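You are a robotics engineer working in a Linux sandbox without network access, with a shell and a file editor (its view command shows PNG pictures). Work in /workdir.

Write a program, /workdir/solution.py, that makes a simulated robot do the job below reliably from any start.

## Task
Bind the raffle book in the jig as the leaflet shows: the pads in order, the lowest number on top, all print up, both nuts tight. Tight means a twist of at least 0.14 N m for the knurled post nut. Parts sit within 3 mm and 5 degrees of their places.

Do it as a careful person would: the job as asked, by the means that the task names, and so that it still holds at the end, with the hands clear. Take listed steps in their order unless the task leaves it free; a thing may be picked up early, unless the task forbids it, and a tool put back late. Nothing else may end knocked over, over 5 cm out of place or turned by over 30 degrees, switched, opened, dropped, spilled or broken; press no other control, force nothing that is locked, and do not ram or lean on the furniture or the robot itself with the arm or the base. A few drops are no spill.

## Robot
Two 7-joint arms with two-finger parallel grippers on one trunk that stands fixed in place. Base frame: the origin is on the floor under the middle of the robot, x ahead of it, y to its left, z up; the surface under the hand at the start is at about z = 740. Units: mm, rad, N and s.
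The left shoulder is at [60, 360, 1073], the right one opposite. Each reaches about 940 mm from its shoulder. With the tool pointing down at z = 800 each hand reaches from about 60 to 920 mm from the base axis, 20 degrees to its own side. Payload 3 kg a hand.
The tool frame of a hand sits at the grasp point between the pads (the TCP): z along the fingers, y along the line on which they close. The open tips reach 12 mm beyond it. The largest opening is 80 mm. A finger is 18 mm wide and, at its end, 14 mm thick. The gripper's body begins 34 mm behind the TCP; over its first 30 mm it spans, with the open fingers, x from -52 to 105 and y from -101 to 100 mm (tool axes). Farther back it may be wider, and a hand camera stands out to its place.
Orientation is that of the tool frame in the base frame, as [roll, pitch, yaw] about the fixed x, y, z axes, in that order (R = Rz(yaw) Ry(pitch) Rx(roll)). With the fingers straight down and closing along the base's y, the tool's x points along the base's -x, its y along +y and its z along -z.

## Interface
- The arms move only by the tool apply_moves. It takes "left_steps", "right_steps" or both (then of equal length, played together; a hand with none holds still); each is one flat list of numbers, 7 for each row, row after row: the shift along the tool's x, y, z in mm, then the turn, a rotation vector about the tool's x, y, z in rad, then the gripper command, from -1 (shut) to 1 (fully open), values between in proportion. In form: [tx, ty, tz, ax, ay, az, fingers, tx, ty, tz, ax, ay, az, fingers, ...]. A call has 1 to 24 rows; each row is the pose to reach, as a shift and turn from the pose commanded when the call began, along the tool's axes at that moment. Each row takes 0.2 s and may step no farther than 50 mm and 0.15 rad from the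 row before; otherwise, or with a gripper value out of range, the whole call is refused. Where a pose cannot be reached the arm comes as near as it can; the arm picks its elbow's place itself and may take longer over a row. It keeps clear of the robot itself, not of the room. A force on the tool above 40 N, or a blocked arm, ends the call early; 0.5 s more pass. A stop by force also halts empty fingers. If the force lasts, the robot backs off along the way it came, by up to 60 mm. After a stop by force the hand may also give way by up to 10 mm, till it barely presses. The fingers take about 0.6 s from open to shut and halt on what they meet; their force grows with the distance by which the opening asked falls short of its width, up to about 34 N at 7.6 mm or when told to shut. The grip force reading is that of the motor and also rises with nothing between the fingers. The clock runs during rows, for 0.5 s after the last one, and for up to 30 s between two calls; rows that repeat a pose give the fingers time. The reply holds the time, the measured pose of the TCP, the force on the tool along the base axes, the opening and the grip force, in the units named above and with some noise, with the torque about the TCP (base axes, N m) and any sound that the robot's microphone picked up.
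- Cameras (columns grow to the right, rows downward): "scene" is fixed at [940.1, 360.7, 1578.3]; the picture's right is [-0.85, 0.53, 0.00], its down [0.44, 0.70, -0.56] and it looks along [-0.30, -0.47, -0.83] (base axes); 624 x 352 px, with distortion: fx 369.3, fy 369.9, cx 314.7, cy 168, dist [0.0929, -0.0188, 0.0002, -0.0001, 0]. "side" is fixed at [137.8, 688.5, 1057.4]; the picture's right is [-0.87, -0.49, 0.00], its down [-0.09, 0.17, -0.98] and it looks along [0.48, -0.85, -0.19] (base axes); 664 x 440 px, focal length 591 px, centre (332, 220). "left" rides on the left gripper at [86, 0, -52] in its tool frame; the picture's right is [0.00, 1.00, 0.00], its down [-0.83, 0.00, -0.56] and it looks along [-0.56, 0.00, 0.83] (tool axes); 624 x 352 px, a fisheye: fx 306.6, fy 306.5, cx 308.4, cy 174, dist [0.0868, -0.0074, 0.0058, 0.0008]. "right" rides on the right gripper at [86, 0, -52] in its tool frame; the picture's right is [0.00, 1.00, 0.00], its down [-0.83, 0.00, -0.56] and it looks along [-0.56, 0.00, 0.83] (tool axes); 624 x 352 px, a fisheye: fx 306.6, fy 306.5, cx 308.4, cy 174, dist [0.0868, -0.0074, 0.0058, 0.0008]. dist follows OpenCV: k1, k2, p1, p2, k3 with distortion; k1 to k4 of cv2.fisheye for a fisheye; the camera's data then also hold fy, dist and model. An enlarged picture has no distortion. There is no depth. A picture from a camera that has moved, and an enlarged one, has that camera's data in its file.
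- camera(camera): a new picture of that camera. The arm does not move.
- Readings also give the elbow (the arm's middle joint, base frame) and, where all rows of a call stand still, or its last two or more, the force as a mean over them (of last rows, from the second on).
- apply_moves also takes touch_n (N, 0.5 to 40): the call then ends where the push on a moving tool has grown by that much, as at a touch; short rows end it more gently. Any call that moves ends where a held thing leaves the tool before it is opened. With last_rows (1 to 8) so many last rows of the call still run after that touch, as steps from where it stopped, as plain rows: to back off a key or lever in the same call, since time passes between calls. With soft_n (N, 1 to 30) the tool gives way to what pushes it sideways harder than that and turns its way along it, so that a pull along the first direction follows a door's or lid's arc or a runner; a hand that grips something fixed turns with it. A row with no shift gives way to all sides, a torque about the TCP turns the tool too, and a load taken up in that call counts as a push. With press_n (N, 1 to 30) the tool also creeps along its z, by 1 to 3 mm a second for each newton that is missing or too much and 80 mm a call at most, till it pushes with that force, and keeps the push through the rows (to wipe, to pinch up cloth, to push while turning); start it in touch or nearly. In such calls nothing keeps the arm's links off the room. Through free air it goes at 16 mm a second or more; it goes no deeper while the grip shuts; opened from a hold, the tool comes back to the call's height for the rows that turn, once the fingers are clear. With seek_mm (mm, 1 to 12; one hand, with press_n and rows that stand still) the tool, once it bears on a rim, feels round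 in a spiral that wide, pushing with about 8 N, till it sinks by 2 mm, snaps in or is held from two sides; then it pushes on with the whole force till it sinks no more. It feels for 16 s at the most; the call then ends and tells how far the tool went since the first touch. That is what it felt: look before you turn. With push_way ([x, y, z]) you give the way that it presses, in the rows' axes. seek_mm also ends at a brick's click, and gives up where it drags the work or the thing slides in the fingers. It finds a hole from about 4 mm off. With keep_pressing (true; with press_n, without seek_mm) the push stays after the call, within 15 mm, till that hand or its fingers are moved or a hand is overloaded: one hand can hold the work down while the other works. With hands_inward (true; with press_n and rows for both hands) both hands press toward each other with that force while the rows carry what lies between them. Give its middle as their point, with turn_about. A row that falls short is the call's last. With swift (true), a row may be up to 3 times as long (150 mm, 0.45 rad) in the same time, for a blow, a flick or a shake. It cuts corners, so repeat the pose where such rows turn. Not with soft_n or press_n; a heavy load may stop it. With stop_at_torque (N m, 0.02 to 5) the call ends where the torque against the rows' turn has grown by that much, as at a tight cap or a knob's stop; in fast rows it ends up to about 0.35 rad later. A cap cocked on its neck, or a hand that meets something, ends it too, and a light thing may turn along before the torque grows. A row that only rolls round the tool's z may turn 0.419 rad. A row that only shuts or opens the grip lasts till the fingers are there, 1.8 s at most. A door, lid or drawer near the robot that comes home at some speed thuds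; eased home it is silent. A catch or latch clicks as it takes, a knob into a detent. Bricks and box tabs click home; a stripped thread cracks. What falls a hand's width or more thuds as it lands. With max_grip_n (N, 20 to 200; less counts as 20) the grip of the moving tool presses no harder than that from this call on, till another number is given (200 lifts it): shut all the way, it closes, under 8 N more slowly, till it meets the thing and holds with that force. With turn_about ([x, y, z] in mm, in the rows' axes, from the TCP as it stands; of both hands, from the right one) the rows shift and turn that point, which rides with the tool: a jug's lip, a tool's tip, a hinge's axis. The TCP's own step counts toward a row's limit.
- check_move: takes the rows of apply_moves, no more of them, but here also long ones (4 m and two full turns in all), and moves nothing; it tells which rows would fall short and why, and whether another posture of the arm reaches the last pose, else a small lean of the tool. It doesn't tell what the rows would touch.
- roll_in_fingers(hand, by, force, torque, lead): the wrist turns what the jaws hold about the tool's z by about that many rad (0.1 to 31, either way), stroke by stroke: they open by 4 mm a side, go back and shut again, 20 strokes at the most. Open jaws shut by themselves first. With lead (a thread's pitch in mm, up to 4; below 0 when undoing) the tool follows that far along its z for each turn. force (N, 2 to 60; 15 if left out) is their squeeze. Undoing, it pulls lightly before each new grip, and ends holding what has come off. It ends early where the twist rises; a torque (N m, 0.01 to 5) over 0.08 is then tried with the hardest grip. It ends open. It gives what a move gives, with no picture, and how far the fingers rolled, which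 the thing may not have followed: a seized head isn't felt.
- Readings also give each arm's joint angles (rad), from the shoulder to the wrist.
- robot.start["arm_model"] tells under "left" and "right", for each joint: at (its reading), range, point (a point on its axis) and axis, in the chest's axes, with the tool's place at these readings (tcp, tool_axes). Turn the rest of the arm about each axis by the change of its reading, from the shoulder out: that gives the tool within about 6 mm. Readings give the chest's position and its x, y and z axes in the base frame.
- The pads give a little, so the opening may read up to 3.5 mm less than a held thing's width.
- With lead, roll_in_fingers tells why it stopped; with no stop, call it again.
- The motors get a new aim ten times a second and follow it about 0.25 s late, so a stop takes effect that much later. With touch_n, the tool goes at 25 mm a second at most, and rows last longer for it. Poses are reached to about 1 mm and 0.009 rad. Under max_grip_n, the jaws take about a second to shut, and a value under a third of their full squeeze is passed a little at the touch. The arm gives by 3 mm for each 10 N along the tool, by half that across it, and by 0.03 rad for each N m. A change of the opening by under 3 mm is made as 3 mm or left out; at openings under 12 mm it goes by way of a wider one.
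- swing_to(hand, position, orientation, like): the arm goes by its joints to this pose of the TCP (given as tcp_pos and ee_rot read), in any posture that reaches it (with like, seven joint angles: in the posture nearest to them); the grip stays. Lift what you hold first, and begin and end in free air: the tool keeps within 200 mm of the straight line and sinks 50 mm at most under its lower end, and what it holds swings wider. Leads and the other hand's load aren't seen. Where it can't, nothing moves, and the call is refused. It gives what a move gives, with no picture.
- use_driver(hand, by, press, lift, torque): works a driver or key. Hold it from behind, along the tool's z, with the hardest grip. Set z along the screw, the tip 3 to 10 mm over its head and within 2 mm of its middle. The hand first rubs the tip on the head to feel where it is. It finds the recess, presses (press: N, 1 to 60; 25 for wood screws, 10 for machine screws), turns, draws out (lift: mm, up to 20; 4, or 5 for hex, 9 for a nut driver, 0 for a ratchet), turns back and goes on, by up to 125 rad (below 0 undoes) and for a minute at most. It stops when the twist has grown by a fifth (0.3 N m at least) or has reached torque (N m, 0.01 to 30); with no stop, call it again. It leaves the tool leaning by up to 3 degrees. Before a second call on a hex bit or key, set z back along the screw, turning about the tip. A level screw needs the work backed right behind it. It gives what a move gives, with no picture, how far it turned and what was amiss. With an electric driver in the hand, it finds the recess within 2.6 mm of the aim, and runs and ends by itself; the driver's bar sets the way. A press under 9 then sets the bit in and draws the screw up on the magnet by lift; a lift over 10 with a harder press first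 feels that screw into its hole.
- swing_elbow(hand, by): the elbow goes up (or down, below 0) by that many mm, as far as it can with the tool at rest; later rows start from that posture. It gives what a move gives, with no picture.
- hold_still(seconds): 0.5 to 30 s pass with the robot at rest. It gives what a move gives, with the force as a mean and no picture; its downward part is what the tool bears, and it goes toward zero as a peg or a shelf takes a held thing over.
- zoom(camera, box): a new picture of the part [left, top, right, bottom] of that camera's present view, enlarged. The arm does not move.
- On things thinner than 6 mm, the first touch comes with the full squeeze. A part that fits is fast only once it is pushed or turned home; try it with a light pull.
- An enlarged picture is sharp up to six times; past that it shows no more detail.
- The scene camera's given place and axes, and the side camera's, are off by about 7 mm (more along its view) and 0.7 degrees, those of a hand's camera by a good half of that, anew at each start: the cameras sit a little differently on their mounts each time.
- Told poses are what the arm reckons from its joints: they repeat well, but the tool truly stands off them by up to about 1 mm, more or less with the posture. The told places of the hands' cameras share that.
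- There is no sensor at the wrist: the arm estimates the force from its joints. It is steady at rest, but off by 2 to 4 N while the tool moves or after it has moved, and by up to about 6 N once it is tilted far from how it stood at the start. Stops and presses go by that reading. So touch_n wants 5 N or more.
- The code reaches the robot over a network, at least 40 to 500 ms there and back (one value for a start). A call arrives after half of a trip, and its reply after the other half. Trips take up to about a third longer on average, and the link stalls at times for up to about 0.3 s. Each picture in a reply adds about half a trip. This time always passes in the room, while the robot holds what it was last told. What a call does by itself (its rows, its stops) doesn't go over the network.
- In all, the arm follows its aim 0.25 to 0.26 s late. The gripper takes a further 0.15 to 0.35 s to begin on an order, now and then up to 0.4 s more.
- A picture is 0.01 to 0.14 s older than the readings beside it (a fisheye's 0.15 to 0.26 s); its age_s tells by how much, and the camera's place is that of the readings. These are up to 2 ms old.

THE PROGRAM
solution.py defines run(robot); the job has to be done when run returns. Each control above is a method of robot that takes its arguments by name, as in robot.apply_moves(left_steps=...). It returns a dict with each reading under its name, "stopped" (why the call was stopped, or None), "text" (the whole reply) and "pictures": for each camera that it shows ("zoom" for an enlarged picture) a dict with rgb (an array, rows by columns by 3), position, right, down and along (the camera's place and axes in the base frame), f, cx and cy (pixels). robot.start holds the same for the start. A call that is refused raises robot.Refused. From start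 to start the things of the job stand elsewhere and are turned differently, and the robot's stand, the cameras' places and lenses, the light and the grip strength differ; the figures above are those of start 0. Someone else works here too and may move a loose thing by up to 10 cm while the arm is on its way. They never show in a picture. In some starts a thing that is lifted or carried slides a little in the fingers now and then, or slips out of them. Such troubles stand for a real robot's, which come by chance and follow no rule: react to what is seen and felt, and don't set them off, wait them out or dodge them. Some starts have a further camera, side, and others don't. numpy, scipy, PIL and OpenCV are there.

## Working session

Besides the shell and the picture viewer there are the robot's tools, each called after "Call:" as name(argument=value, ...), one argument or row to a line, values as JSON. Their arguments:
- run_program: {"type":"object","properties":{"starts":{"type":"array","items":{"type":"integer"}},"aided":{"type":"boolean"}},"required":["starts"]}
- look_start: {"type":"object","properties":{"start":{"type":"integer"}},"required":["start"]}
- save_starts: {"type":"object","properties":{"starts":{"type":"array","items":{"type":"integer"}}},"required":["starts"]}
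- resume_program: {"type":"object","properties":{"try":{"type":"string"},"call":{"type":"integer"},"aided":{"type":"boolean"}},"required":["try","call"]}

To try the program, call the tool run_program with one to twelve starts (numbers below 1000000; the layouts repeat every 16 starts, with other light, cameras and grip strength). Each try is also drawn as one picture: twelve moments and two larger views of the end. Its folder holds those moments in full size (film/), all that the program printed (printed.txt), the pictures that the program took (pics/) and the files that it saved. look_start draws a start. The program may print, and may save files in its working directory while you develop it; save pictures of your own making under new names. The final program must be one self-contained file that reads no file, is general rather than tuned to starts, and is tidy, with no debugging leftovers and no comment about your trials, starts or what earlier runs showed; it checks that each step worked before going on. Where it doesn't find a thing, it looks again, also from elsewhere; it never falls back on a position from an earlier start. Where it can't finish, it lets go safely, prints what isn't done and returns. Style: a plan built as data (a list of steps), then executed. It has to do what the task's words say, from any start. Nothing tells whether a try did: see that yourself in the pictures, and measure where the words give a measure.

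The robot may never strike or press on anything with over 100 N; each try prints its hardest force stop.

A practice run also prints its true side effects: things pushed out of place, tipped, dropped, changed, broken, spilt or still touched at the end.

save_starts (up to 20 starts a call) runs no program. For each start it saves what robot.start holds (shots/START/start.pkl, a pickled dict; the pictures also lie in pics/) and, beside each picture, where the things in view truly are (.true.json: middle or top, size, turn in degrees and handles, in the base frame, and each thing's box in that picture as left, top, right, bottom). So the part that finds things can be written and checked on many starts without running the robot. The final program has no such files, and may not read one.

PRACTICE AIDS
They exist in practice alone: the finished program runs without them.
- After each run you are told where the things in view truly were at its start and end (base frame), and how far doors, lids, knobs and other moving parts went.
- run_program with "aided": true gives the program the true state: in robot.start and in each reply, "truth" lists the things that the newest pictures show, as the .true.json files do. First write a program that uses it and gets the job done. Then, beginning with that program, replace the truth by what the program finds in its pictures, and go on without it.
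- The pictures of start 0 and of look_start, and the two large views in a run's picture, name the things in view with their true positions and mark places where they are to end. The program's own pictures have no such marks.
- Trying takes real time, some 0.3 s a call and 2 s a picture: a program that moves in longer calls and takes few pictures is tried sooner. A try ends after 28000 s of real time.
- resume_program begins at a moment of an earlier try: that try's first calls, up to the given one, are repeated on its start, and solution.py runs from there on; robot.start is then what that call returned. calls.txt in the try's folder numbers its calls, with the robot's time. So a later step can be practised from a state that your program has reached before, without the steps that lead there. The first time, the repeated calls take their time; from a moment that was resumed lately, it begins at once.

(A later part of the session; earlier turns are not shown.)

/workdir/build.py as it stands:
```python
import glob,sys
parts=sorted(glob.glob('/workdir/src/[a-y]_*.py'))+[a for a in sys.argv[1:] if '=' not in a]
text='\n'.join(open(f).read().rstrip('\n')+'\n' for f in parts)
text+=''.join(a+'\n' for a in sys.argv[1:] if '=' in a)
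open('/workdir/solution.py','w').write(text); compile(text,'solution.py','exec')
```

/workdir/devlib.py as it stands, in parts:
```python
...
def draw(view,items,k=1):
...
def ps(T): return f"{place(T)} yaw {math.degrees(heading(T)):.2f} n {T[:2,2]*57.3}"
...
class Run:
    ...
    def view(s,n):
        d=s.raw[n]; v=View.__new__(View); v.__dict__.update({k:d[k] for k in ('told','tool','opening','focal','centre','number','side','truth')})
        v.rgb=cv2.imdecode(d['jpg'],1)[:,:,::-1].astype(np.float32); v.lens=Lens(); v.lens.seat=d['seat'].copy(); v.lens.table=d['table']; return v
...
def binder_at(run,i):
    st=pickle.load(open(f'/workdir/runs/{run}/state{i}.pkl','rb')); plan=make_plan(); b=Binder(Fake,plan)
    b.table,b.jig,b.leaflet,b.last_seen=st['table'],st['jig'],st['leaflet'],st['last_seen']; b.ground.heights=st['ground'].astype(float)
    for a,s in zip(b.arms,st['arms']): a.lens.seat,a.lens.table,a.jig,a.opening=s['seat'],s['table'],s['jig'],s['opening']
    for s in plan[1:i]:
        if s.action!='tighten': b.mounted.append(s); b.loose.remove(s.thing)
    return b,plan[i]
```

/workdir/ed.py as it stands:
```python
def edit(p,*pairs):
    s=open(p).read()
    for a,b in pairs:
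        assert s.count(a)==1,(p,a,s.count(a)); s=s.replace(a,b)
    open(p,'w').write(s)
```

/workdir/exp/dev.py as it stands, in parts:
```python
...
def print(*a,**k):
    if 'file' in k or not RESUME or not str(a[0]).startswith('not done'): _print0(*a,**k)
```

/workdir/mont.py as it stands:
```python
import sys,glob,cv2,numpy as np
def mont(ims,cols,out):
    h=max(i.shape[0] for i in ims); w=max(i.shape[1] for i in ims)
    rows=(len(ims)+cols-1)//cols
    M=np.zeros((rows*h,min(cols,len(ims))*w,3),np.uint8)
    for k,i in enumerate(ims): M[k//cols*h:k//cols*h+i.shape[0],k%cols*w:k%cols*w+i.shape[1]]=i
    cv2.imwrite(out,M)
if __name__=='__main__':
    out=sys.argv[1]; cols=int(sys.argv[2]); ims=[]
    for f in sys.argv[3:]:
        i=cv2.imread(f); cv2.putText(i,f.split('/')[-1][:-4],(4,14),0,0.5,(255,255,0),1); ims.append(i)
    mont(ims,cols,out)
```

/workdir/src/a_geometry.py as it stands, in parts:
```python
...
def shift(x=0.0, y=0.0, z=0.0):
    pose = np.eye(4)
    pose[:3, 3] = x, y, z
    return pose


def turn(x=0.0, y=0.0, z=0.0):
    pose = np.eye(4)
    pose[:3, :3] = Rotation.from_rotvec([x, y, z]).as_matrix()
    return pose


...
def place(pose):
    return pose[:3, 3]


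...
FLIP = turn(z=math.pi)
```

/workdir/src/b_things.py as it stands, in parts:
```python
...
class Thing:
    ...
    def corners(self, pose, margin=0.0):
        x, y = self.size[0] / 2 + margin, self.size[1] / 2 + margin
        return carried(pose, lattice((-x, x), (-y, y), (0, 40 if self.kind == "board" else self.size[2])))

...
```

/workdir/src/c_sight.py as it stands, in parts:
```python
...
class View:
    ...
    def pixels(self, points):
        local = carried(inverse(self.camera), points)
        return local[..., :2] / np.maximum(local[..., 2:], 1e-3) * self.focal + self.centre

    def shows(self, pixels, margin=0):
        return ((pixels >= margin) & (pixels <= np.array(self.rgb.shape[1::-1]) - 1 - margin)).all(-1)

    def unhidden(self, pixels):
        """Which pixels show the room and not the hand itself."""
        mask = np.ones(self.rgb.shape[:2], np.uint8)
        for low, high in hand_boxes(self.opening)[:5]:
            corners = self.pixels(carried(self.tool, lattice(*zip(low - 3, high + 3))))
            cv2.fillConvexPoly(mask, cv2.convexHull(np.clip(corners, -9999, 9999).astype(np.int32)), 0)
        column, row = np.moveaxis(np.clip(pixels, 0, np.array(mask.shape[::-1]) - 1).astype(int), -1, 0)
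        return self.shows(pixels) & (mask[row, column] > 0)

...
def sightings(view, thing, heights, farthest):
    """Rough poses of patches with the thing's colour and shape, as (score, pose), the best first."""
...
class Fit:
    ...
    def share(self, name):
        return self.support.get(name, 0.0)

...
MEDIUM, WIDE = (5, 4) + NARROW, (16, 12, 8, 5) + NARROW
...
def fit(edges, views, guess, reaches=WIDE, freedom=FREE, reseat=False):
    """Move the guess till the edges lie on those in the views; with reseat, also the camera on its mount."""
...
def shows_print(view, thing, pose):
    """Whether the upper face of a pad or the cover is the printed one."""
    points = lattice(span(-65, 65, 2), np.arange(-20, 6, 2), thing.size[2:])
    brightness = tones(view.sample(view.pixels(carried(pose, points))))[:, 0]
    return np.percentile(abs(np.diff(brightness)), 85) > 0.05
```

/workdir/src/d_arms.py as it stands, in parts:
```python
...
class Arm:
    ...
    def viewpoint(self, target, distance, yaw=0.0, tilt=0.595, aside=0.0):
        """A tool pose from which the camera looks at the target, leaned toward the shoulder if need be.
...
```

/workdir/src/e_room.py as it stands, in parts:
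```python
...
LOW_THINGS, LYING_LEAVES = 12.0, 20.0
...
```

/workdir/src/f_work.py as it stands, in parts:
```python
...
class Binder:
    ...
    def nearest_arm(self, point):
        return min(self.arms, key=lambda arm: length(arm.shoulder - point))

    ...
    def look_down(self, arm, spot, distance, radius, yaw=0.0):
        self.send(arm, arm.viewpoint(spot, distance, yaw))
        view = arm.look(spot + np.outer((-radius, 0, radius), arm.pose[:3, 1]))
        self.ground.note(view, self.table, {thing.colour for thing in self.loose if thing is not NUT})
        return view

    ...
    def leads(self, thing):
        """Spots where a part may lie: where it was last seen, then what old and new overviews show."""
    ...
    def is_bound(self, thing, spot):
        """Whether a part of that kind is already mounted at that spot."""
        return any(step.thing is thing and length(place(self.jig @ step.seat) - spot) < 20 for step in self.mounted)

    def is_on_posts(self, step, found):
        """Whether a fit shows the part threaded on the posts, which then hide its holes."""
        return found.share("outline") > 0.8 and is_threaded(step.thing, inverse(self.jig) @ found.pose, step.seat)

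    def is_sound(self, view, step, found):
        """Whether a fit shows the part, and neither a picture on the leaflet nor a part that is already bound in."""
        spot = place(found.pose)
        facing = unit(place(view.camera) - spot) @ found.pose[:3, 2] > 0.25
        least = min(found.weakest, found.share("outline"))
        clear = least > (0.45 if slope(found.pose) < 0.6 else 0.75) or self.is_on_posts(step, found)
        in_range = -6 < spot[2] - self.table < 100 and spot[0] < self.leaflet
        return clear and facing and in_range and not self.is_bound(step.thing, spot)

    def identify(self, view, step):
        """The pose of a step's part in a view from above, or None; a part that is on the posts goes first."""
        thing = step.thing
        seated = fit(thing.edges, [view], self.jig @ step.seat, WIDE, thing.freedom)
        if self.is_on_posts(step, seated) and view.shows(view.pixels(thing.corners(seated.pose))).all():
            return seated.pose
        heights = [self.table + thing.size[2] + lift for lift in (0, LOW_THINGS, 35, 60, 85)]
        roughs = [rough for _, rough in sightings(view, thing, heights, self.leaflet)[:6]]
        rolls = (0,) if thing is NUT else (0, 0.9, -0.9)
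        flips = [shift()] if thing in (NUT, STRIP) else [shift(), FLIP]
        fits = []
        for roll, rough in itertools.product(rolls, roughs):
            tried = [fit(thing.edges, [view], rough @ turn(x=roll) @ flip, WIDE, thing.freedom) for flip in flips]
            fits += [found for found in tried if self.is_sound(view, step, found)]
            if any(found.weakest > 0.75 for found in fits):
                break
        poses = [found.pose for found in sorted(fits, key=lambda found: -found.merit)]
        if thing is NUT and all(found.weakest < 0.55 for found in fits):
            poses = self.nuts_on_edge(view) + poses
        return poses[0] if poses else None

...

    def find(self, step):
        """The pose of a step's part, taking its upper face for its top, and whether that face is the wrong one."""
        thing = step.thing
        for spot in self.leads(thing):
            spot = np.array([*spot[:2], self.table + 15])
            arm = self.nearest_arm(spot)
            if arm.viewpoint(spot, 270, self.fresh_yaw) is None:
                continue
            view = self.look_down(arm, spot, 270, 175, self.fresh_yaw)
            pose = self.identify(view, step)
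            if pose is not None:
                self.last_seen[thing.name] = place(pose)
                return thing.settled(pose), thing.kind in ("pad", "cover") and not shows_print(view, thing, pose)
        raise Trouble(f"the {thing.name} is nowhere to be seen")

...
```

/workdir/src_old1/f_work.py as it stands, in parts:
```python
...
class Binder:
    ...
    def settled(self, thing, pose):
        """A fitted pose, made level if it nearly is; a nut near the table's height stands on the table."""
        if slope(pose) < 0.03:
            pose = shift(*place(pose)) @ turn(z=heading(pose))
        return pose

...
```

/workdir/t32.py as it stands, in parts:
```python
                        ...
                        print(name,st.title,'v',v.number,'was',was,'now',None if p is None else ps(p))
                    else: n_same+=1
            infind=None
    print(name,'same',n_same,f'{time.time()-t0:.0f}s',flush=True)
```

View /workdir/v/a.png

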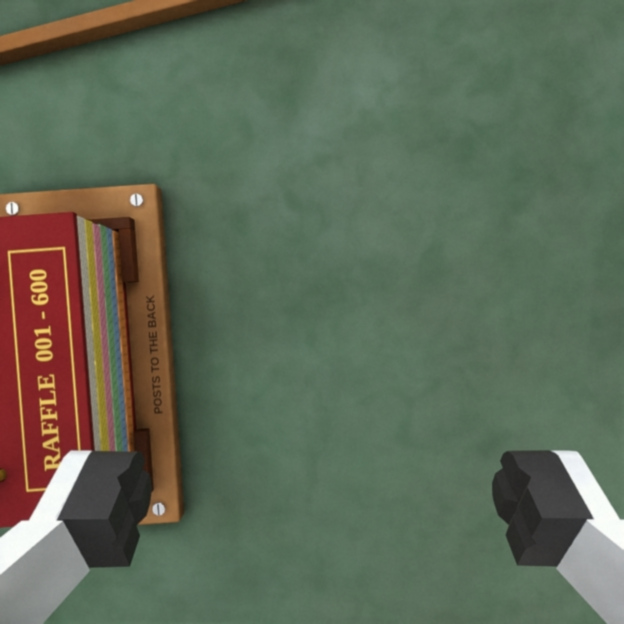

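```bash
cd /workdir && python - <<'EOF'
from ed import edit
edit('src/f_work.py',
('''        """Whether a fit shows the part, and neither a picture on the leaflet nor a part that is already bound in."""
        spot = place(found.pose)
''','''        """Whether a fit shows the whole part, and neither a picture on the leaflet nor a part that is bound in."""
        spot = place(found.pose)
        whole = view.shows(view.pixels(step.thing.corners(found.pose))).all()
'''),
('''        return clear and facing and in_range and not self.is_bound(step.thing, spot)
''','''        return whole and clear and facing and in_range and not self.is_bound(step.thing, spot)
'''),
('''        if self.is_on_posts(step, seated) and view.shows(view.pixels(thing.corners(seated.pose))).all():
''','''        if self.is_on_posts(step, seated) and self.is_sound(view, step, seated):
'''))
EOF
python build.py && (python t32.py 036_start11 021_start10[0-3] > /tmp/t32a.txt 2>&1 & python t32.py 036_start12 029 021_start10[4-9] 021_start11 > /tmp/t32b.txt 2>&1 ; wait); cat /tmp/t32a.txt /tmp/t32b.txt | grep -v 'start112 thread the cover.* was None now \[ 60[45]'
```

```text
021_start100 same 14 11s
021_start101 thread the cover on the posts v 69 was None now [604.06 -19.71 817.39] yaw -88.85 n [-25.89  -0.18]
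021_start101 thread the cover on the posts v 70 was None now [604.   -18.78 815.76] yaw -88.79 n [-25.9   -0.04]
021_start101 same 25 24s
021_start102 same 14 14s
021_start103 same 15 10s
036_start112 same 17 15s
036_start113 same 13 10s
036_start114 same 13 9s
036_start115 same 13 9s
036_start116 same 15 14s
036_start117 thread the yellow pad on the posts v 53 was [603.11 -77.37 807.36] now [602.6  -74.66 770.33] yaw 91.68 n [-29.31   1.09]
036_start117 put a nut on the right post v 145 was None now [592.   -10.   818.99] yaw 0.00 n [ 0.  57.3]
036_start117 put a nut on the right post v 161 was None now [592.   -10.   818.99] yaw 0.00 n [ 0.  57.3]
036_start117 put a nut on the right post v 171 was None now [592.   -10.   818.99] yaw 0.00 n [ 0.  57.3]
036_start117 put a nut on the right post v 172 was [591.51  -7.29 812.28] now None
036_start117 same 56 46s
036_start118 same 16 19s
036_start119 put a nut on the left post v 81 was [ 707.   -207.4   739.51] now [622.89 -70.57 816.87] yaw -90.01 n [ 0.05 -0.03]
036_start119 same 24 15s
021_start104 same 14 9s
021_start105 same 13 14s
021_start106 put a nut on the left post v 76 was [814.4   26.28 743.01] now [706.49  43.97 743.27] yaw 0.00 n [-0.  0.]
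021_start106 same 13 12s
021_start107 same 18 14s
021_start108 same 13 9s
021_start109 put a nut on the left post v 77 was [ 825.77 -150.17  739.66] now [743.42 -30.02 738.89] yaw -0.00 n [ 0. -0.]
021_start109 same 13 10s
021_start110 same 17 19s
021_start111 same 14 13s
029_start109 same 23 7s
036_start120 same 12 9s
036_start121 same 15 11s
036_start122 same 15 10s
036_start123 same 15 10s
```

```bash
cd /workdir && cat > t40.py <<'EOF'
from devlib import *
ims=[]
for name,step,n in (('036_start117',6,53),('021_start101',8,69)):
  R=Run(name); b,st=binder_at(name,step); v=R.view(n)
  thing=st.thing; print(st.title)
  seated=fit(thing.edges,[v],b.jig@st.seat,WIDE,thing.freedom); print('seated',ps(seated.pose),seated.support, v.shows(v.pixels(thing.corners(seated.pose))))
  heights = [b.table + thing.size[2] + lift for lift in (0, LOW_THINGS, 35, 60, 85)]
  for roll in (0,0.9,-0.9):
   for sc,rough in sightings(v, thing, heights, b.leaflet)[:6]:
    for flip in (shift(),FLIP):
        f=fit(thing.edges,[v],rough@turn(x=roll)@flip,WIDE,thing.freedom)
        if f.share('outline')>.4: print(round(sc,2),roll,ps(f.pose),f.support,b.is_sound(v,st,f),v.shows(v.pixels(thing.corners(f.pose))).all())
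  print([ (t['name'],t) for t in v.truth if 'yellow' in t['name'] or 'cover' in t['name']] if v.truth else None)
  ims.append(draw(v,[(thing.edges,b.identify(v,st),(255,255,0))]))
mont(ims)
EOF
python t40.py; grep -n 'STEP 6' -A45 runs/036_start117/log.txt | cut -c1-200 | head -80
```

```text
thread the yellow pad on the posts
seated [603.13 -20.46 784.94] yaw -88.63 n [-27.7   -0.16] {'outline': 0.4519230769230769, 'holes': 0.0625} [ True  True  True  True  True  True  True  True]
0.81 0 [601.54 -74.35 764.1 ] yaw 91.46 n [-31.02  -0.18] {'outline': 0.8365384615384616, 'holes': 0.28125} False True
0.81 0 [600.45 -74.39 763.53] yaw -88.47 n [-34.99  -0.13] {'outline': 0.5, 'holes': 0.15625} False True
0.81 0 [601.56 -74.3  763.57] yaw 91.54 n [-30.71   0.41] {'outline': 0.8076923076923077, 'holes': 0.34375} False True
0.81 0 [601.58 -74.4  765.29] yaw -88.55 n [-31.37  -0.32] {'outline': 0.8365384615384616, 'holes': 0.0} False True
0.75 0 [602.6  -74.66 770.33] yaw 91.68 n [-29.31   1.09] {'outline': 0.5865384615384616, 'holes': 0.71875} True True
0.75 0 [604.06 -74.84 774.  ] yaw -88.55 n [-22.7   -0.19] {'outline': 0.8076923076923077, 'holes': 0.15625} False True
0.74 0 [605.39 -70.23 782.15] yaw 94.01 n [-4.69 22.01] {'outline': 0.47115384615384615, 'holes': 0.1875} False True
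0.74 0 [605.92 -66.72 789.27] yaw -85.02 n [-3.22 28.65] {'outline': 0.49038461538461536, 'holes': 0.21875} False True
0.73 0 [ 602.09 -125.45  761.91] yaw 91.48 n [14.78  0.18] {'outline': 0.7901234567901234, 'holes': 0.4074074074074074} False False
0.73 0 [ 604.   -128.7   754.27] yaw -88.52 n [-5.96 -0.38] {'outline': 0.7654320987654321, 'holes': 0.1875} False False
0.69 0 [ 602.09 -125.44  761.92] yaw 91.48 n [14.79  0.16] {'outline': 0.7901234567901234, 'holes': 0.4074074074074074} False False
0.69 0 [ 604.04 -126.65  754.85] yaw -88.52 n [-7.04 -0.27] {'outline': 0.7804878048780488, 'holes': 0.1875} False False
0.81 0.9 [602.98 -73.24 770.12] yaw 92.38 n [34.91 -5.07] {'outline': 0.5961538461538461, 'holes': 0.28125} False True
0.81 0.9 [603.58 -73.19 768.94] yaw -87.73 n [36.41 -4.44] {'outline': 0.5865384615384616, 'holes': 0.1875} False True
0.81 0.9 [603.6  -72.73 764.03] yaw 92.32 n [34.68 -5.11] {'outline': 0.6634615384615384, 'holes': 0.34375} False True
0.81 0.9 [604.35 -72.44 760.41] yaw -87.67 n [35.95 -4.7 ] {'outline': 0.5480769230769231, 'holes': 0.09375} False True
0.75 0.9 [598.72 -75.   791.79] yaw 92.50 n [26.63 -7.12] {'outline': 0.5673076923076923, 'holes': 0.53125} True True
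0.75 0.9 [598.67 -74.99 792.36] yaw -87.48 n [26.74 -7.3 ] {'outline': 0.5673076923076923, 'holes': 0.1875} False True
0.74 0.9 [616.03 -79.29 811.91] yaw 91.56 n [56.93  1.44] {'outline': 0.5161290322580645, 'holes': 0.5} False False
0.73 0.9 [ 611.2  -127.25  750.93] yaw 90.79 n [46.01  4.39] {'outline': 0.6585365853658537, 'holes': 0.3333333333333333} False False
0.73 0.9 [ 609.13 -128.56  745.47] yaw -89.09 n [40.46  4.2 ] {'outline': 0.5595238095238095, 'holes': 0.3125} False False
0.69 0.9 [ 609.53 -123.24  768.27] yaw 92.21 n [46.75 -2.03] {'outline': 0.5783132530120482, 'holes': 0.36363636363636365} False False
0.69 0.9 [ 609.31 -129.39  743.33] yaw -89.29 n [40.24  5.37] {'outline': 0.5301204819277109, 'holes': 0.3125} False False
0.81 -0.9 [599.24 -74.35 761.4 ] yaw 91.47 n [-38.04  -0.7 ] {'outline': 0.5, 'holes': 0.34375} False True
0.81 -0.9 [598.19 -74.43 761.26] yaw -88.56 n [-40.75  -0.95] {'outline': 0.5, 'holes': 0.21875} False True
0.81 -0.9 [598.4  -74.43 761.49] yaw 91.43 n [-40.29  -0.95] {'outline': 0.5, 'holes': 0.28125} False True
0.81 -0.9 [595.43 -74.57 759.46] yaw -88.65 n [-46.01  -1.61] {'outline': 0.7403846153846154, 'holes': 0.25} False True
0.75 -0.9 [599.24 -74.35 761.37] yaw 91.47 n [-38.04  -0.71] {'outline': 0.5, 'holes': 0.34375} False True
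0.75 -0.9 [599.17 -74.32 761.04] yaw -88.52 n [-38.12  -0.61] {'outline': 0.49038461538461536, 'holes': 0.09375} False True
0.74 -0.9 [603.7  -77.37 807.93] yaw 91.42 n [-39.57  -1.14] {'outline': 0.7419354838709677, 'holes': 0.40625} False False
0.74 -0.9 [603.11 -77.37 807.36] yaw -88.56 n [-40.9   -0.96] {'outline': 0.9468085106382979, 'holes': 0.78125} False False
0.73 -0.9 [ 594.89 -125.76  725.7 ] yaw 91.70 n [-42.61   0.37] {'outline': 0.7835051546391752, 'holes': 0.40625} False False
0.73 -0.9 [ 595.63 -125.7   728.79] yaw -88.50 n [-41.65  -0.85] {'outline': 0.6804123711340206, 'holes': 0.25} False False
0.69 -0.9 [ 596.77 -127.26  759.2 ] yaw 91.61 n [-45.93  -0.39] {'outline': 0.7375, 'holes': 0.3125} False False
0.69 -0.9 [ 596.71 -127.17  759.67] yaw -88.08 n [-46.18   0.87] {'outline': 0.6375, 'holes': 0.5789473684210527} False False
None
thread the cover on the posts
seated [609.47 -19.66 820.14] yaw -88.83 n [-25.7   -0.27] {'outline': 0.4326923076923077, 'holes': 0.09375} [ True  True  True  True  True  True  True  True]
0.67 0 [606.53 -30.19 791.5 ] yaw 91.02 n [-24.16  -1.3 ] {'outline': 0.5096153846153846, 'holes': 0.0} False True
0.66 0 [609.45 -19.66 820.13] yaw 91.19 n [-25.79  -0.28] {'outline': 0.47115384615384615, 'holes': 0.03125} False True
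0.66 0 [609.47 -19.66 820.14] yaw -88.84 n [-25.69  -0.27] {'outline': 0.4326923076923077, 'holes': 0.09375} False True
0.66 0 [609.45 -19.66 820.13] yaw 91.18 n [-25.78  -0.28] {'outline': 0.47115384615384615, 'holes': 0.03125} False True
0.66 0 [609.47 -19.65 820.14] yaw -88.84 n [-25.69  -0.27] {'outline': 0.4326923076923077, 'holes': 0.09375} False True
0.55 0 [605.67  18.73 772.62] yaw 91.10 n [-1.09 -0.3 ] {'outline': 0.5288461538461539, 'holes': 0.0625} False True
0.55 0 [605.7   15.91 772.49] yaw -88.90 n [-0.01 -0.25] {'outline': 0.5288461538461539, 'holes': 0.0} False True
0.54 0 [607.73 -36.35 784.29] yaw 91.71 n [-20.64  -7.19] {'outline': 0.4423076923076923, 'holes': 0.03125} False True
0.54 0 [607.45 -34.58 786.55] yaw -88.56 n [-20.93  -5.72] {'outline': 0.5, 'holes': 0.09375} False True
0.54 0 [607.78 -36.26 784.07] yaw 91.68 n [-20.77  -6.91] {'outline': 0.4326923076923077, 'holes': 0.03125} False True
0.54 0 [606.97 -33.69 787.42] yaw -89.37 n [-19.84  -4.87] {'outline': 0.6442307692307693, 'holes': 0.03125} False True
0.67 0.9 [604.22 -20.59 813.53] yaw -92.97 n [24.21 27.81] {'outline': 0.41346153846153844, 'holes': 0.0625} False True
0.66 0.9 [603.1  -18.76 819.95] yaw 86.77 n [22.12 29.77] {'outline': 0.4326923076923077, 'holes': 0.1875} False True
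0.66 0.9 [604.03 -19.8  817.36] yaw 91.19 n [-26.03  -0.32] {'outline': 0.7307692307692307, 'holes': 0.0} False True
0.66 0.9 [604.06 -19.71 817.39] yaw -88.85 n [-25.89  -0.18] {'outline': 0.75, 'holes': 0.9375} True True
0.55 0.9 [613.71   6.37 756.92] yaw 91.08 n [37.44  0.55] {'outline': 0.4807692307692308, 'holes': 0.125} False True
0.54 0.9 [612.08 -33.68 776.78] yaw 87.75 n [36.99 19.44] {'outline': 0.40384615384615385, 'holes': 0.0625} False True
0.54 0.9 [624.18 -33.57 780.22] yaw -91.45 n [54.34  5.71] {'outline': 0.4230769230769231, 'holes': 0.4375} False True
0.67 -0.9 [606.53 -30.13 791.7 ] yaw 91.01 n [-24.2   -1.31] {'outline': 0.5096153846153846, 'holes': 0.0} False True
0.66 -0.9 [595.48 -18.44 808.26] yaw -87.08 n [-51.45   3.77] {'outline': 0.40384615384615385, 'holes': 0.0} False True
0.66 -0.9 [609.45 -19.66 820.13] yaw 91.19 n [-25.8   -0.28] {'outline': 0.47115384615384615, 'holes': 0.03125} False True
0.66 -0.9 [609.47 -19.66 820.14] yaw -88.84 n [-25.7   -0.27] {'outline': 0.4326923076923077, 'holes': 0.0625} False True
None
302:[198 t 350.5] ==== STEP 6 thread the yellow pad on the posts leaflet 876.0 table 740.2857334551727
303-[198 t 350.5] bring thread the yellow pad on the posts 
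304-[198 t 350.5]   find yellow pad
305-[199 t 353.9]      . appl l 2  [604.9, -11.7, 871.3] F [-0.6, -0.3, -0.1] w 79.9 
306-[200 t 357.5]      . appl l 15  [479.7, 481.0, 1020.9] F [-0.2, -1.7, 0.2] w 79.9 
307-[201 t 360.2]      . appl r 9  [676.0, -280.8, 933.7] F [-1.0, -0.3, -0.5] w 79.9 
308-[202 t 360.2]     fit#58 v50 yellow [ 633.81 -282.5   751.55] yaw -88.43 n [-0.01  0.07] {'outline': 1.0, 'holes': 1.0}
309-[202 t 360.2]   => find [ 633.81 -282.5   751.55] yaw -88.43 n [0. 0.] cpu 2.8
310-[202 t 360.2]   choose_grasp thread the yellow pad on the posts 
311-[202 t 360.2]   => choose_grasp right [ 8.  -0.  12.8] lean [0. 0. 0.] yaw 180 cost 0.0 open 68 cpu 0.3
312-[202 t 360.2]   aim_point right thread the yellow pad on the posts  
313-[203 t 365.9]      . appl r 19  [605.5, -27.8, 871.6] F [1.3, -0.6, 1.1] w 79.9 
314-[204 t 367.0]      . appl r 2  [605.5, -28.2, 859.7] F [0.3, 0.7, 0.9] w 79.9 
315-[205 t 367.0]     fit#59 v51 wood [604.9  -20.33 752.56] yaw -89.97 n [0.01 0.02] {'outline': 0.86, 'screws': 0.78}
316-[205 t 367.0]     fit#60 v51 post [604.94 -20.8  752.56] yaw -90.15 n [0.01 0.02] {'posts': 1.0, 'tips': 1.0}
317-[205 t 367.0]   => aim_point [604.95 -20.79 788.56] yaw -90.15 n [0.01 0.02] cpu 0.1
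318-[205 t 367.0]   take right yellow pad  
319-[206 t 368.5]      . appl r 2  [605.5, -28.5, 871.1] F [1.2, 1.6, -1.1] w 68.0 
320-[207 t 370.9]      . appl r 8  [633.9, -290.4, 870.7] F [0.4, 1.2, 0.7] w 68.0 
321-[208 t 372.2]      . appl r 3  [633.5, -290.3, 814.3] F [0.1, 1.4, -0.8] w 68.0 
322-[209 t 372.2]     fit#61 v52 yellow [ 632.63 -283.02  751.62] yaw -88.48 n [-0.04 -0.12] {'outline': 1.0, 'holes': 1.0}
323-[210 t 373.7]      . appl r 3  [632.9, -290.8, 788.5] F [-0.2, 0.4, 1.1] w 68.0 
324-[211 t 376.2]      . appl r 9 {'touch_n': 6.0} [632.7, -290.8, 762.8] F [0.7, 1.6, 1.1] w 68.0  T [0.17, -0.02, 0.07]
325-[212 t 377.2]      . appl r 2  [632.8, -291.3, 764.6] F [0.2, 1.0, 0.7] w 68.0 
326-[213 t 379.4]      . appl r 2 {'max_grip_n': 200.0} [632.7, -291.2, 764.6] F [0.3, 1.0, 0.8] w 54.0 g 39.9 
327-[214 t 380.9]      . appl r 4  [632.7, -290.9, 784.3] F [0.0, 0.1, -2.6] w 54.0 
328-[215 t 382.1]    . appl r 3  [632.7, -290.5, 853.2] F [0.1, 1.7, -1.3] w 54.0 
329-[216 t 384.4]    . appl r 8  [604.7, -29.1, 853.3] F [-0.1, -0.3, 1.1] w 0.0 stopped in row 8 (right hand): the held thing left the tool; the commanded pose is now the measured one
330-[216 t 384.4]   TROUBLE the part slipped out of the fingers
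331-[216 t 384.4] let_go thread the yellow pad on the posts
332-[217 t 385.4]    . appl r 2 {'max_grip_n': 200.0} [604.6, -29.2, 853.3] F [0.1, -0.2, 0.8] w 0.0 g 31.4 
333-[218 t 386.9]    . appl r 2 {'max_grip_n': 200.0} [604.6, -29.2, 853.3] F [0.5, -0.3, 0.9] w 11.9 g 0.0 
334-[219 t 388.0]    . appl r 2  [605.0, -29.5, 871.0] F [0.9, 0.8, -1.2] w 11.9 
335-[219 t 388.0] bring thread the yellow pad on the posts 
336-[219 t 388.0]   find yellow pad
337-[220 t 390.2]      . appl r 8  [605.1, 21.3, 934.4] F [0.5, -0.7, -0.4] w 79.9 
338-[221 t 390.2]     fit#62 v53 yellow [601.57 -74.31 763.55] yaw 91.55 n [-30.69   0.4 ] {'outline': 0.79, 'holes': 0.34}
339-[221 t 390.2]     fit#63 v53 yellow [602.59 -74.65 770.27] yaw 91.68 n [-29.32   1.1 ] {'outline': 0.59, 'holes': 0.72}
340-[221 t 390.2]     fit#64 v53 yellow [ 602.1  -125.45  761.9 ] yaw 91.48 n [14.77  0.16] {'outline': 0.79, 'holes': 0.41}
341-[221 t 390.2]     fit#65 v53 yellow [ 602.1  -125.49  761.86] yaw 91.48 n [14.73  0.17] {'outline': 0.78, 'holes': 0.41}
342-[221 t 390.2]     fit#66 v53 yellow [603.61 -72.77 763.81] yaw 92.30 n [34.61 -5.03] {'outline': 0.65, 'holes': 0.38}
343-[221 t 390.2]     fit#67 v53 yellow [598.74 -75.03 791.66] yaw 92.50 n [26.65 -7.04] {'outline': 0.56, 'holes': 0.53}
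344-[221 t 390.2]     fit#68 v53 yellow [616.01 -79.38 812.1 ] yaw 91.55 n [56.93  1.43] {'outline': 0.38, 'holes': 0.5}
345-[221 t 390.2]     fit#69 v53 yellow [616.12 -78.26 810.97] yaw -88.32 n [56.93  1.44] {'outline': 0.38, 'holes': 0.5}
346-[221 t 390.2]     fit#70 v53 yellow [ 609.19 -128.77  744.58] yaw -89.12 n [40.35  4.34] {'outline': 0.55, 'holes': 0.31}
347-[221 t 390.2]     fit#71 v53 yellow [ 609.27 -120.74  771.92] yaw 92.19 n [47.09 -1.89] {'outline': 0.58, 'holes': 0.32}Traceback (most recent call last):
  File "/workdir/t40.py", line 15, in <module>
    mont(ims)
    ~~~~^^^^^
TypeError: mont() missing 2 required positional arguments: 'cols' and 'out'
```

```bash
cd /workdir && python - <<'EOF'
from ed import edit
edit('src/c_sight.py',
('''    def unhidden(self, pixels):
''','''    def frames(self, points):
        return self.shows(self.pixels(points)).all()

    def unhidden(self, pixels):
'''))
edit('src/f_work.py',
('''        """Whether a fit shows the whole part, and neither a picture on the leaflet nor a part that is bound in."""
        spot = place(found.pose)
        whole = view.shows(view.pixels(step.thing.corners(found.pose))).all()
''','''        """Whether a fit shows the part, and neither a picture on the leaflet nor a part that is already bound in."""
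        spot = place(found.pose)
'''),
('''        return whole and clear and facing''','''        return clear and facing'''),
('''        if self.is_on_posts(step, seated) and self.is_sound(view, step, seated):
''','''        if self.is_on_posts(step, seated) and view.frames(thing.corners(seated.pose)):
'''),
('''        thing = step.thing
        for spot in self.leads(thing):
            spot = np.array([*spot[:2], self.table + 15])
            arm = self.nearest_arm(spot)
            if arm.viewpoint(spot, 270, self.fresh_yaw) is None:
                continue
            view = self.look_down(arm, spot, 270, 175, self.fresh_yaw)
            pose = self.identify(view, step)
            if pose is not None:
                self.last_seen[thing.name] = place(pose)
                return thing.settled(pose), thing.kind in ("pad", "cover") and not shows_print(view, thing, pose)
''','''        thing = step.thing
        for view, pose in filter(None, (self.look_closer(step, spot) for spot in self.leads(thing))):
            self.last_seen[thing.name] = place(pose)
            return thing.settled(pose), thing.kind in ("pad", "cover") and not shows_print(view, thing, pose)
'''),
('''    def find(self, step):
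''','''    def look_closer(self, step, spot):
        """A view of the whole of a step's part from over that spot or near it, with the part's pose; or None."""
        for _ in range(2):
            spot = np.array([*spot[:2], self.table + 15])
            arm = self.nearest_arm(spot)
            if arm.viewpoint(spot, 270, self.fresh_yaw) is None:
                break
            view = self.look_down(arm, spot, 270, 175, self.fresh_yaw)
            pose = self.identify(view, step)
            if pose is None:
                break
            if view.frames(step.thing.corners(pose)):
                return view, pose
            spot = place(pose)
        return None

    def find(self, step):
'''))
edit('src/f_work.py',
('''        for view, pose in filter(None, (self.look_closer(step, spot) for spot in self.leads(thing))):
            self.last_seen[thing.name] = place(pose)
            return thing.settled(pose), thing.kind in ("pad", "cover") and not shows_print(view, thing, pose)
''','''        for spot in self.leads(thing):
            seen = self.look_closer(step, spot)
            if seen:
                view, pose = seen
                self.last_seen[thing.name] = place(pose)
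                return thing.settled(pose), thing.kind in ("pad", "cover") and not shows_print(view, thing, pose)
'''))
edit('t32.py',("else: n_same+=1","""else: n_same+=1
                    if p is not None and not v.frames(st.thing.corners(p)): print(name,st.title,'v',v.number,'PARTIAL',ps(p))"""))
EOF
python build.py && (python t32.py 036_start11 021_start10[0-3] > /tmp/t32a.txt 2>&1 & python t32.py 036_start12 029 021_start10[4-9] 021_start11 > /tmp/t32b.txt 2>&1 ; wait); cat /tmp/t32a.txt /tmp/t32b.txt | grep -v 'start112 thread the cover.* was None now \[ 60[45]' | grep -v ' same '; cat exp/dev.py
```

```text
021_start101 thread the cover on the posts v 69 was None now [604.06 -19.71 817.39] yaw -88.85 n [-25.89  -0.18]
021_start101 thread the cover on the posts v 70 was None now [604.   -18.78 815.76] yaw -88.79 n [-25.9   -0.04]
036_start112 thread the cover on the posts v 70 was None now [ 635.48 -138.52  751.38] yaw -83.50 n [-12.41 -12.96]
036_start112 thread the cover on the posts v 70 PARTIAL [ 635.48 -138.52  751.38] yaw -83.50 n [-12.41 -12.96]
036_start117 thread the yellow pad on the posts v 53 PARTIAL [603.11 -77.37 807.36] yaw -88.56 n [-40.9   -0.96]
036_start117 put a nut on the right post v 145 was None now [592.   -10.   818.99] yaw 0.00 n [ 0.  57.3]
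036_start117 put a nut on the right post v 161 was None now [592.   -10.   818.99] yaw 0.00 n [ 0.  57.3]
036_start117 put a nut on the right post v 171 was None now [592.   -10.   818.99] yaw 0.00 n [ 0.  57.3]
036_start117 put a nut on the right post v 172 was [591.51  -7.29 812.28] now None
036_start119 put a nut on the left post v 81 was [ 707.   -207.4   739.51] now [622.89 -70.57 816.87] yaw -90.01 n [ 0.05 -0.03]
021_start106 put a nut on the left post v 76 was [814.4   26.28 743.01] now [706.49  43.97 743.27] yaw 0.00 n [-0.  0.]
021_start109 put a nut on the left post v 77 was [ 825.77 -150.17  739.66] now [743.42 -30.02 738.89] yaw -0.00 n [ 0. -0.]
# ---- dev hooks
import os,pickle,time,traceback,json
np.set_printoptions(precision=2,suppress=True,linewidth=220)
RESUME=None
STOP_AFTER=None
MORE=0
_LOG=open('log.txt','w',buffering=1); _S=dict(t=0,n=0,calls=0,truth={},view=0,depth=0,step=0)
def log(*a): print(f"[{_S['calls']:3d} t{_S['t']:6.1f}]"+'  '*_S['depth'],*a,file=_LOG)
def ps(T): return f"{place(T)} yaw {math.degrees(heading(T)):.2f} n {T[:2,2]*57.3}"
class Spy:
    def __init__(s,r): s.r=r; s.start=r.start; s.Refused=r.Refused
    def __getattr__(s,name):
        f=getattr(s.r,name)
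        def g(**k):
            rep=f(**k); _S['calls']+=1; _S['t']=rep.get('t',_S['t'])
            if rep.get('truth'): _S['truth']=rep['truth']
            if name not in('zoom','camera'):
                side=k.get('hand') or ('left' if 'left_steps' in k else 'right')
                opt={a:b for a,b in k.items() if not a.endswith('_steps')}
                ex=' | '.join(l for l in rep['text'].split('\n') if not l.startswith(('t:','left_','right_','chest','right joints','left joints')))
                log(' .',name[:4],side[0],len(k.get(side+'_steps',[]))//7,opt or '',rep[side+'_tcp_pos'],'F',rep[side+'_contact_force'],'w',rep[side+'_width'],*(['g',rep[side+'_grasp_force']] if 'max_grip_n' in k else []),ex[:400], *(['T',rep[side+'_ft_torque']] if 'touch_n' in opt else []))
            return rep
        return g
def _wrap(cls,name,show=lambda a,r:''):
    f=getattr(cls,name)
    def g(self,*a,**k):
        log(name,*[x.name if isinstance(x,Thing) else x.side if isinstance(x,Arm) else x.title if isinstance(x,Step) else '' for x in a]); _S['depth']+=1; t=time.process_time()
        try: r=f(self,*a,**k)
        except Trouble as e: log('TROUBLE',e); raise
        finally: _S['depth']-=1
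        s=show(a,r)
        if s: log('=>',name,s,f'cpu {time.process_time()-t:.1f}')
        return r
    setattr(cls,name,g)
def _pose(a,r): return 'None' if r is None else ps(r)
_wrap(Binder,'calibrate',lambda a,r:f"{r} {ps(a[0].jig)} seat {place(a[0].lens.seat)} {rotvec(a[0].lens.seat)*1000}")
for _n in ('aim_point','free_spot'): _wrap(Binder,_n,_pose)
_wrap(Binder,'find',lambda a,r:ps(r[0])+(' PRINTDOWN' if r[1] else ''))
_wrap(Binder,'choose_touch',lambda a,r:f"{r[0].side} {place(r[1])} lean {np.degrees(lean_of(r[1]))} move {a[1]}")
_wrap(Binder,'regard_load',lambda a,r:f"{place(r)} lean {np.degrees(lean_of(r))} yaw {math.degrees(heading(r@DOWN)):.2f}")
_wrap(Binder,'choose_grasp',lambda a,r:'None' if r is None else f"{r[0].side} {place(r[1].hold)} lean {np.degrees(lean_of(r[1].hold))} yaw {math.degrees(heading(r[1].hold@DOWN)):.0f} cost {r[1].cost:.1f} open {r[1].opening}")
_wrap(Binder,'inspect',lambda a,r:ps(r[1]))
_wrap(Binder,'confirm',lambda a,r:str(r))
for _n in ('take','set_aside','lower_between_fences','slide_down_posts','set_on_post','press_home','tighten','let_go','bring','dislodge','turn_over'): _wrap(Binder,_n)
_look=Arm.look
def look(self,points):
    v=_look(self,points); _S['view']+=1; v.number=_S['view']
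    with open('views.pkl','ab') as f: pickle.dump(dict(number=v.number,call=_S['calls'],side=self.side,told=v.told,tool=v.tool,opening=v.opening,focal=v.focal,centre=v.centre,seat=self.lens.seat,table=self.lens.table,truth=_S['truth'],
        jpg=cv2.imencode('.jpg',v.rgb.round().astype(np.uint8)[:,:,::-1],[cv2.IMWRITE_JPEG_QUALITY,97,cv2.IMWRITE_JPEG_SAMPLING_FACTOR,cv2.IMWRITE_JPEG_SAMPLING_FACTOR_444])[1]),f)
    return v
Arm.look=look
_fit=fit; _refit=refit
def refit(edges,view,guess,freedom):
    _S['quiet']=1; r=_refit(edges,view,guess,freedom); _S['quiet']=0
    return _note(r,edges,[view],guess,(None,freedom),{})
def fit(edges,views,guess,*a,**k):
    r=_fit(edges,views,guess,*a,**k)
    return r if _S.get('quiet') or (r.weakest<0.3 and a[0]==WIDE and len(views)==1) else _note(r,edges,views,guess,a,k)
def _note(r,edges,views,guess,a,k):
    _S['n']+=1
    log(f"fit#{_S['n']} v{views[-1].number} {edges[0].colour}",ps(r.pose),{n:round(s,2) for n,s in r.support.items()})
    with open('fits.pkl','ab') as f: pickle.dump(dict(n=_S['n'],views=[v.number for v in views],edges=[(type(e).__name__,e.__dict__) for e in edges],guess=guess,pose=r.pose,args=a,kw=k,support=r.support),f)
    return r
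_carry_out=Binder.carry_out
def carry_out(self,step):
    i=_S['step']; _S['step']+=1
    if RESUME and i<RESUME[1]:
        if i==0: self.survey(step)
        elif step.action!='tighten': self.mounted.append(step); self.loose.remove(step.thing)
        return True
    if STOP_AFTER is not None and i>STOP_AFTER: return False
    st=dict(table=self.table,jig=self.jig,leaflet=self.leaflet,last_seen=self.last_seen,ground=self.ground.heights.astype(np.float16),calls=_S['calls'],
            arms=[dict(seat=a.lens.seat,table=a.lens.table,jig=a.jig,opening=a.opening) for a in self.arms])
    pickle.dump(st,open(f'state{i}.pkl','wb')); log('==== STEP',i,step.title,'leaflet',self.leaflet,'table',self.table)
    r=_carry_out(self,step)
    for t in _S['truth'] or []:
        if step.thing and step.thing.name.split()[0] in t['name']: log('truth',t)
    return r
Binder.carry_out=carry_out
_run=run
def run(robot):
    global RESUME,STOP_AFTER
    spy=Spy(robot)
    if RESUME=='auto':
        import glob,re
        t=robot.start.get('t') or robot.hold_still(seconds=0.5)['t']; best=[]
        for f in glob.glob('/workdir/runs/0[2-9]*/log.txt'):
            step=None
            if os.path.samefile(f,'log.txt'): continue
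            for l in open(f):
                m=re.search(r'==== STEP (\d+)',l)
                if m: step=int(m[1])
                if (m or ' DROP ' in l) and step and os.path.exists(f.replace('log.txt',f'state{step}.pkl')): best.append((round(abs(float(re.search(r't *([\d.]+)\]',l)[1])-t),1),f.split('/')[-2],step))
        _,name,step=min(best); RESUME=(name,step); STOP_AFTER=step+MORE; log('resuming',min(best))
    if RESUME:
        st=pickle.load(open(f'/workdir/runs/{RESUME[0]}/state{RESUME[1]}.pkl','rb'))
        spy.start={**pickle.load(open('/workdir/shots/0/start.pkl','rb')),**{k:v for k,v in robot.start.items() if k!='pictures'}}
        if 'left_tcp_pos' not in robot.start: spy.start.update({k:v for k,v in robot.hold_still(seconds=0.5).items() if k!='pictures'})
        def survey(self,step):
            self.table,self.jig,self.leaflet,self.last_seen=st['table'],st['jig'],st['leaflet'],st['last_seen']; self.ground.heights=st['ground'].astype(float)
            for a,s in zip(self.arms,st['arms']): a.lens.seat,a.lens.table,a.jig,a.opening=s['seat'],s['table'],s['jig'],s['opening']
        Binder.survey=survey
    try: _run(spy)
    except BaseException: log(traceback.format_exc()); print(traceback.format_exc()[-600:])
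_print0=print
def print(*a,**k):
    if 'file' in k or not RESUME or not str(a[0]).startswith('not done'): _print0(*a,**k)
```

```bash
cd /workdir && grep -n '=> find' runs/021_start106/log.txt | tail -3; grep -n '=> find' runs/021_start109/log.txt | tail -3; python build.py exp/dev.py
```

```text
523:[324 t 518.7]   => find [706.52  44.97 743.19] yaw -0.00 n [0. 0.] cpu 0.2
655:[428 t 687.7]   => find [809.53  24.49 743.57] yaw -0.00 n [0. 0.] cpu 0.4
685:[447 t 719.6]   => find [460.27 -18.8  740.15] yaw -0.00 n [0. 0.] cpu 0.2
488:[310 t 475.2]   => find [ 825.77 -150.17  739.66] yaw -0.00 n [0. 0.] cpu 0.4
517:[328 t 503.3]   => find [ 460.4  -120.49  738.51] yaw -0.00 n [0. 0.] cpu 0.2
648:[431 t 663.2]   => find [743.26 -29.62 739.06] yaw -0.00 n [0. 0.] cpu 0.4
```

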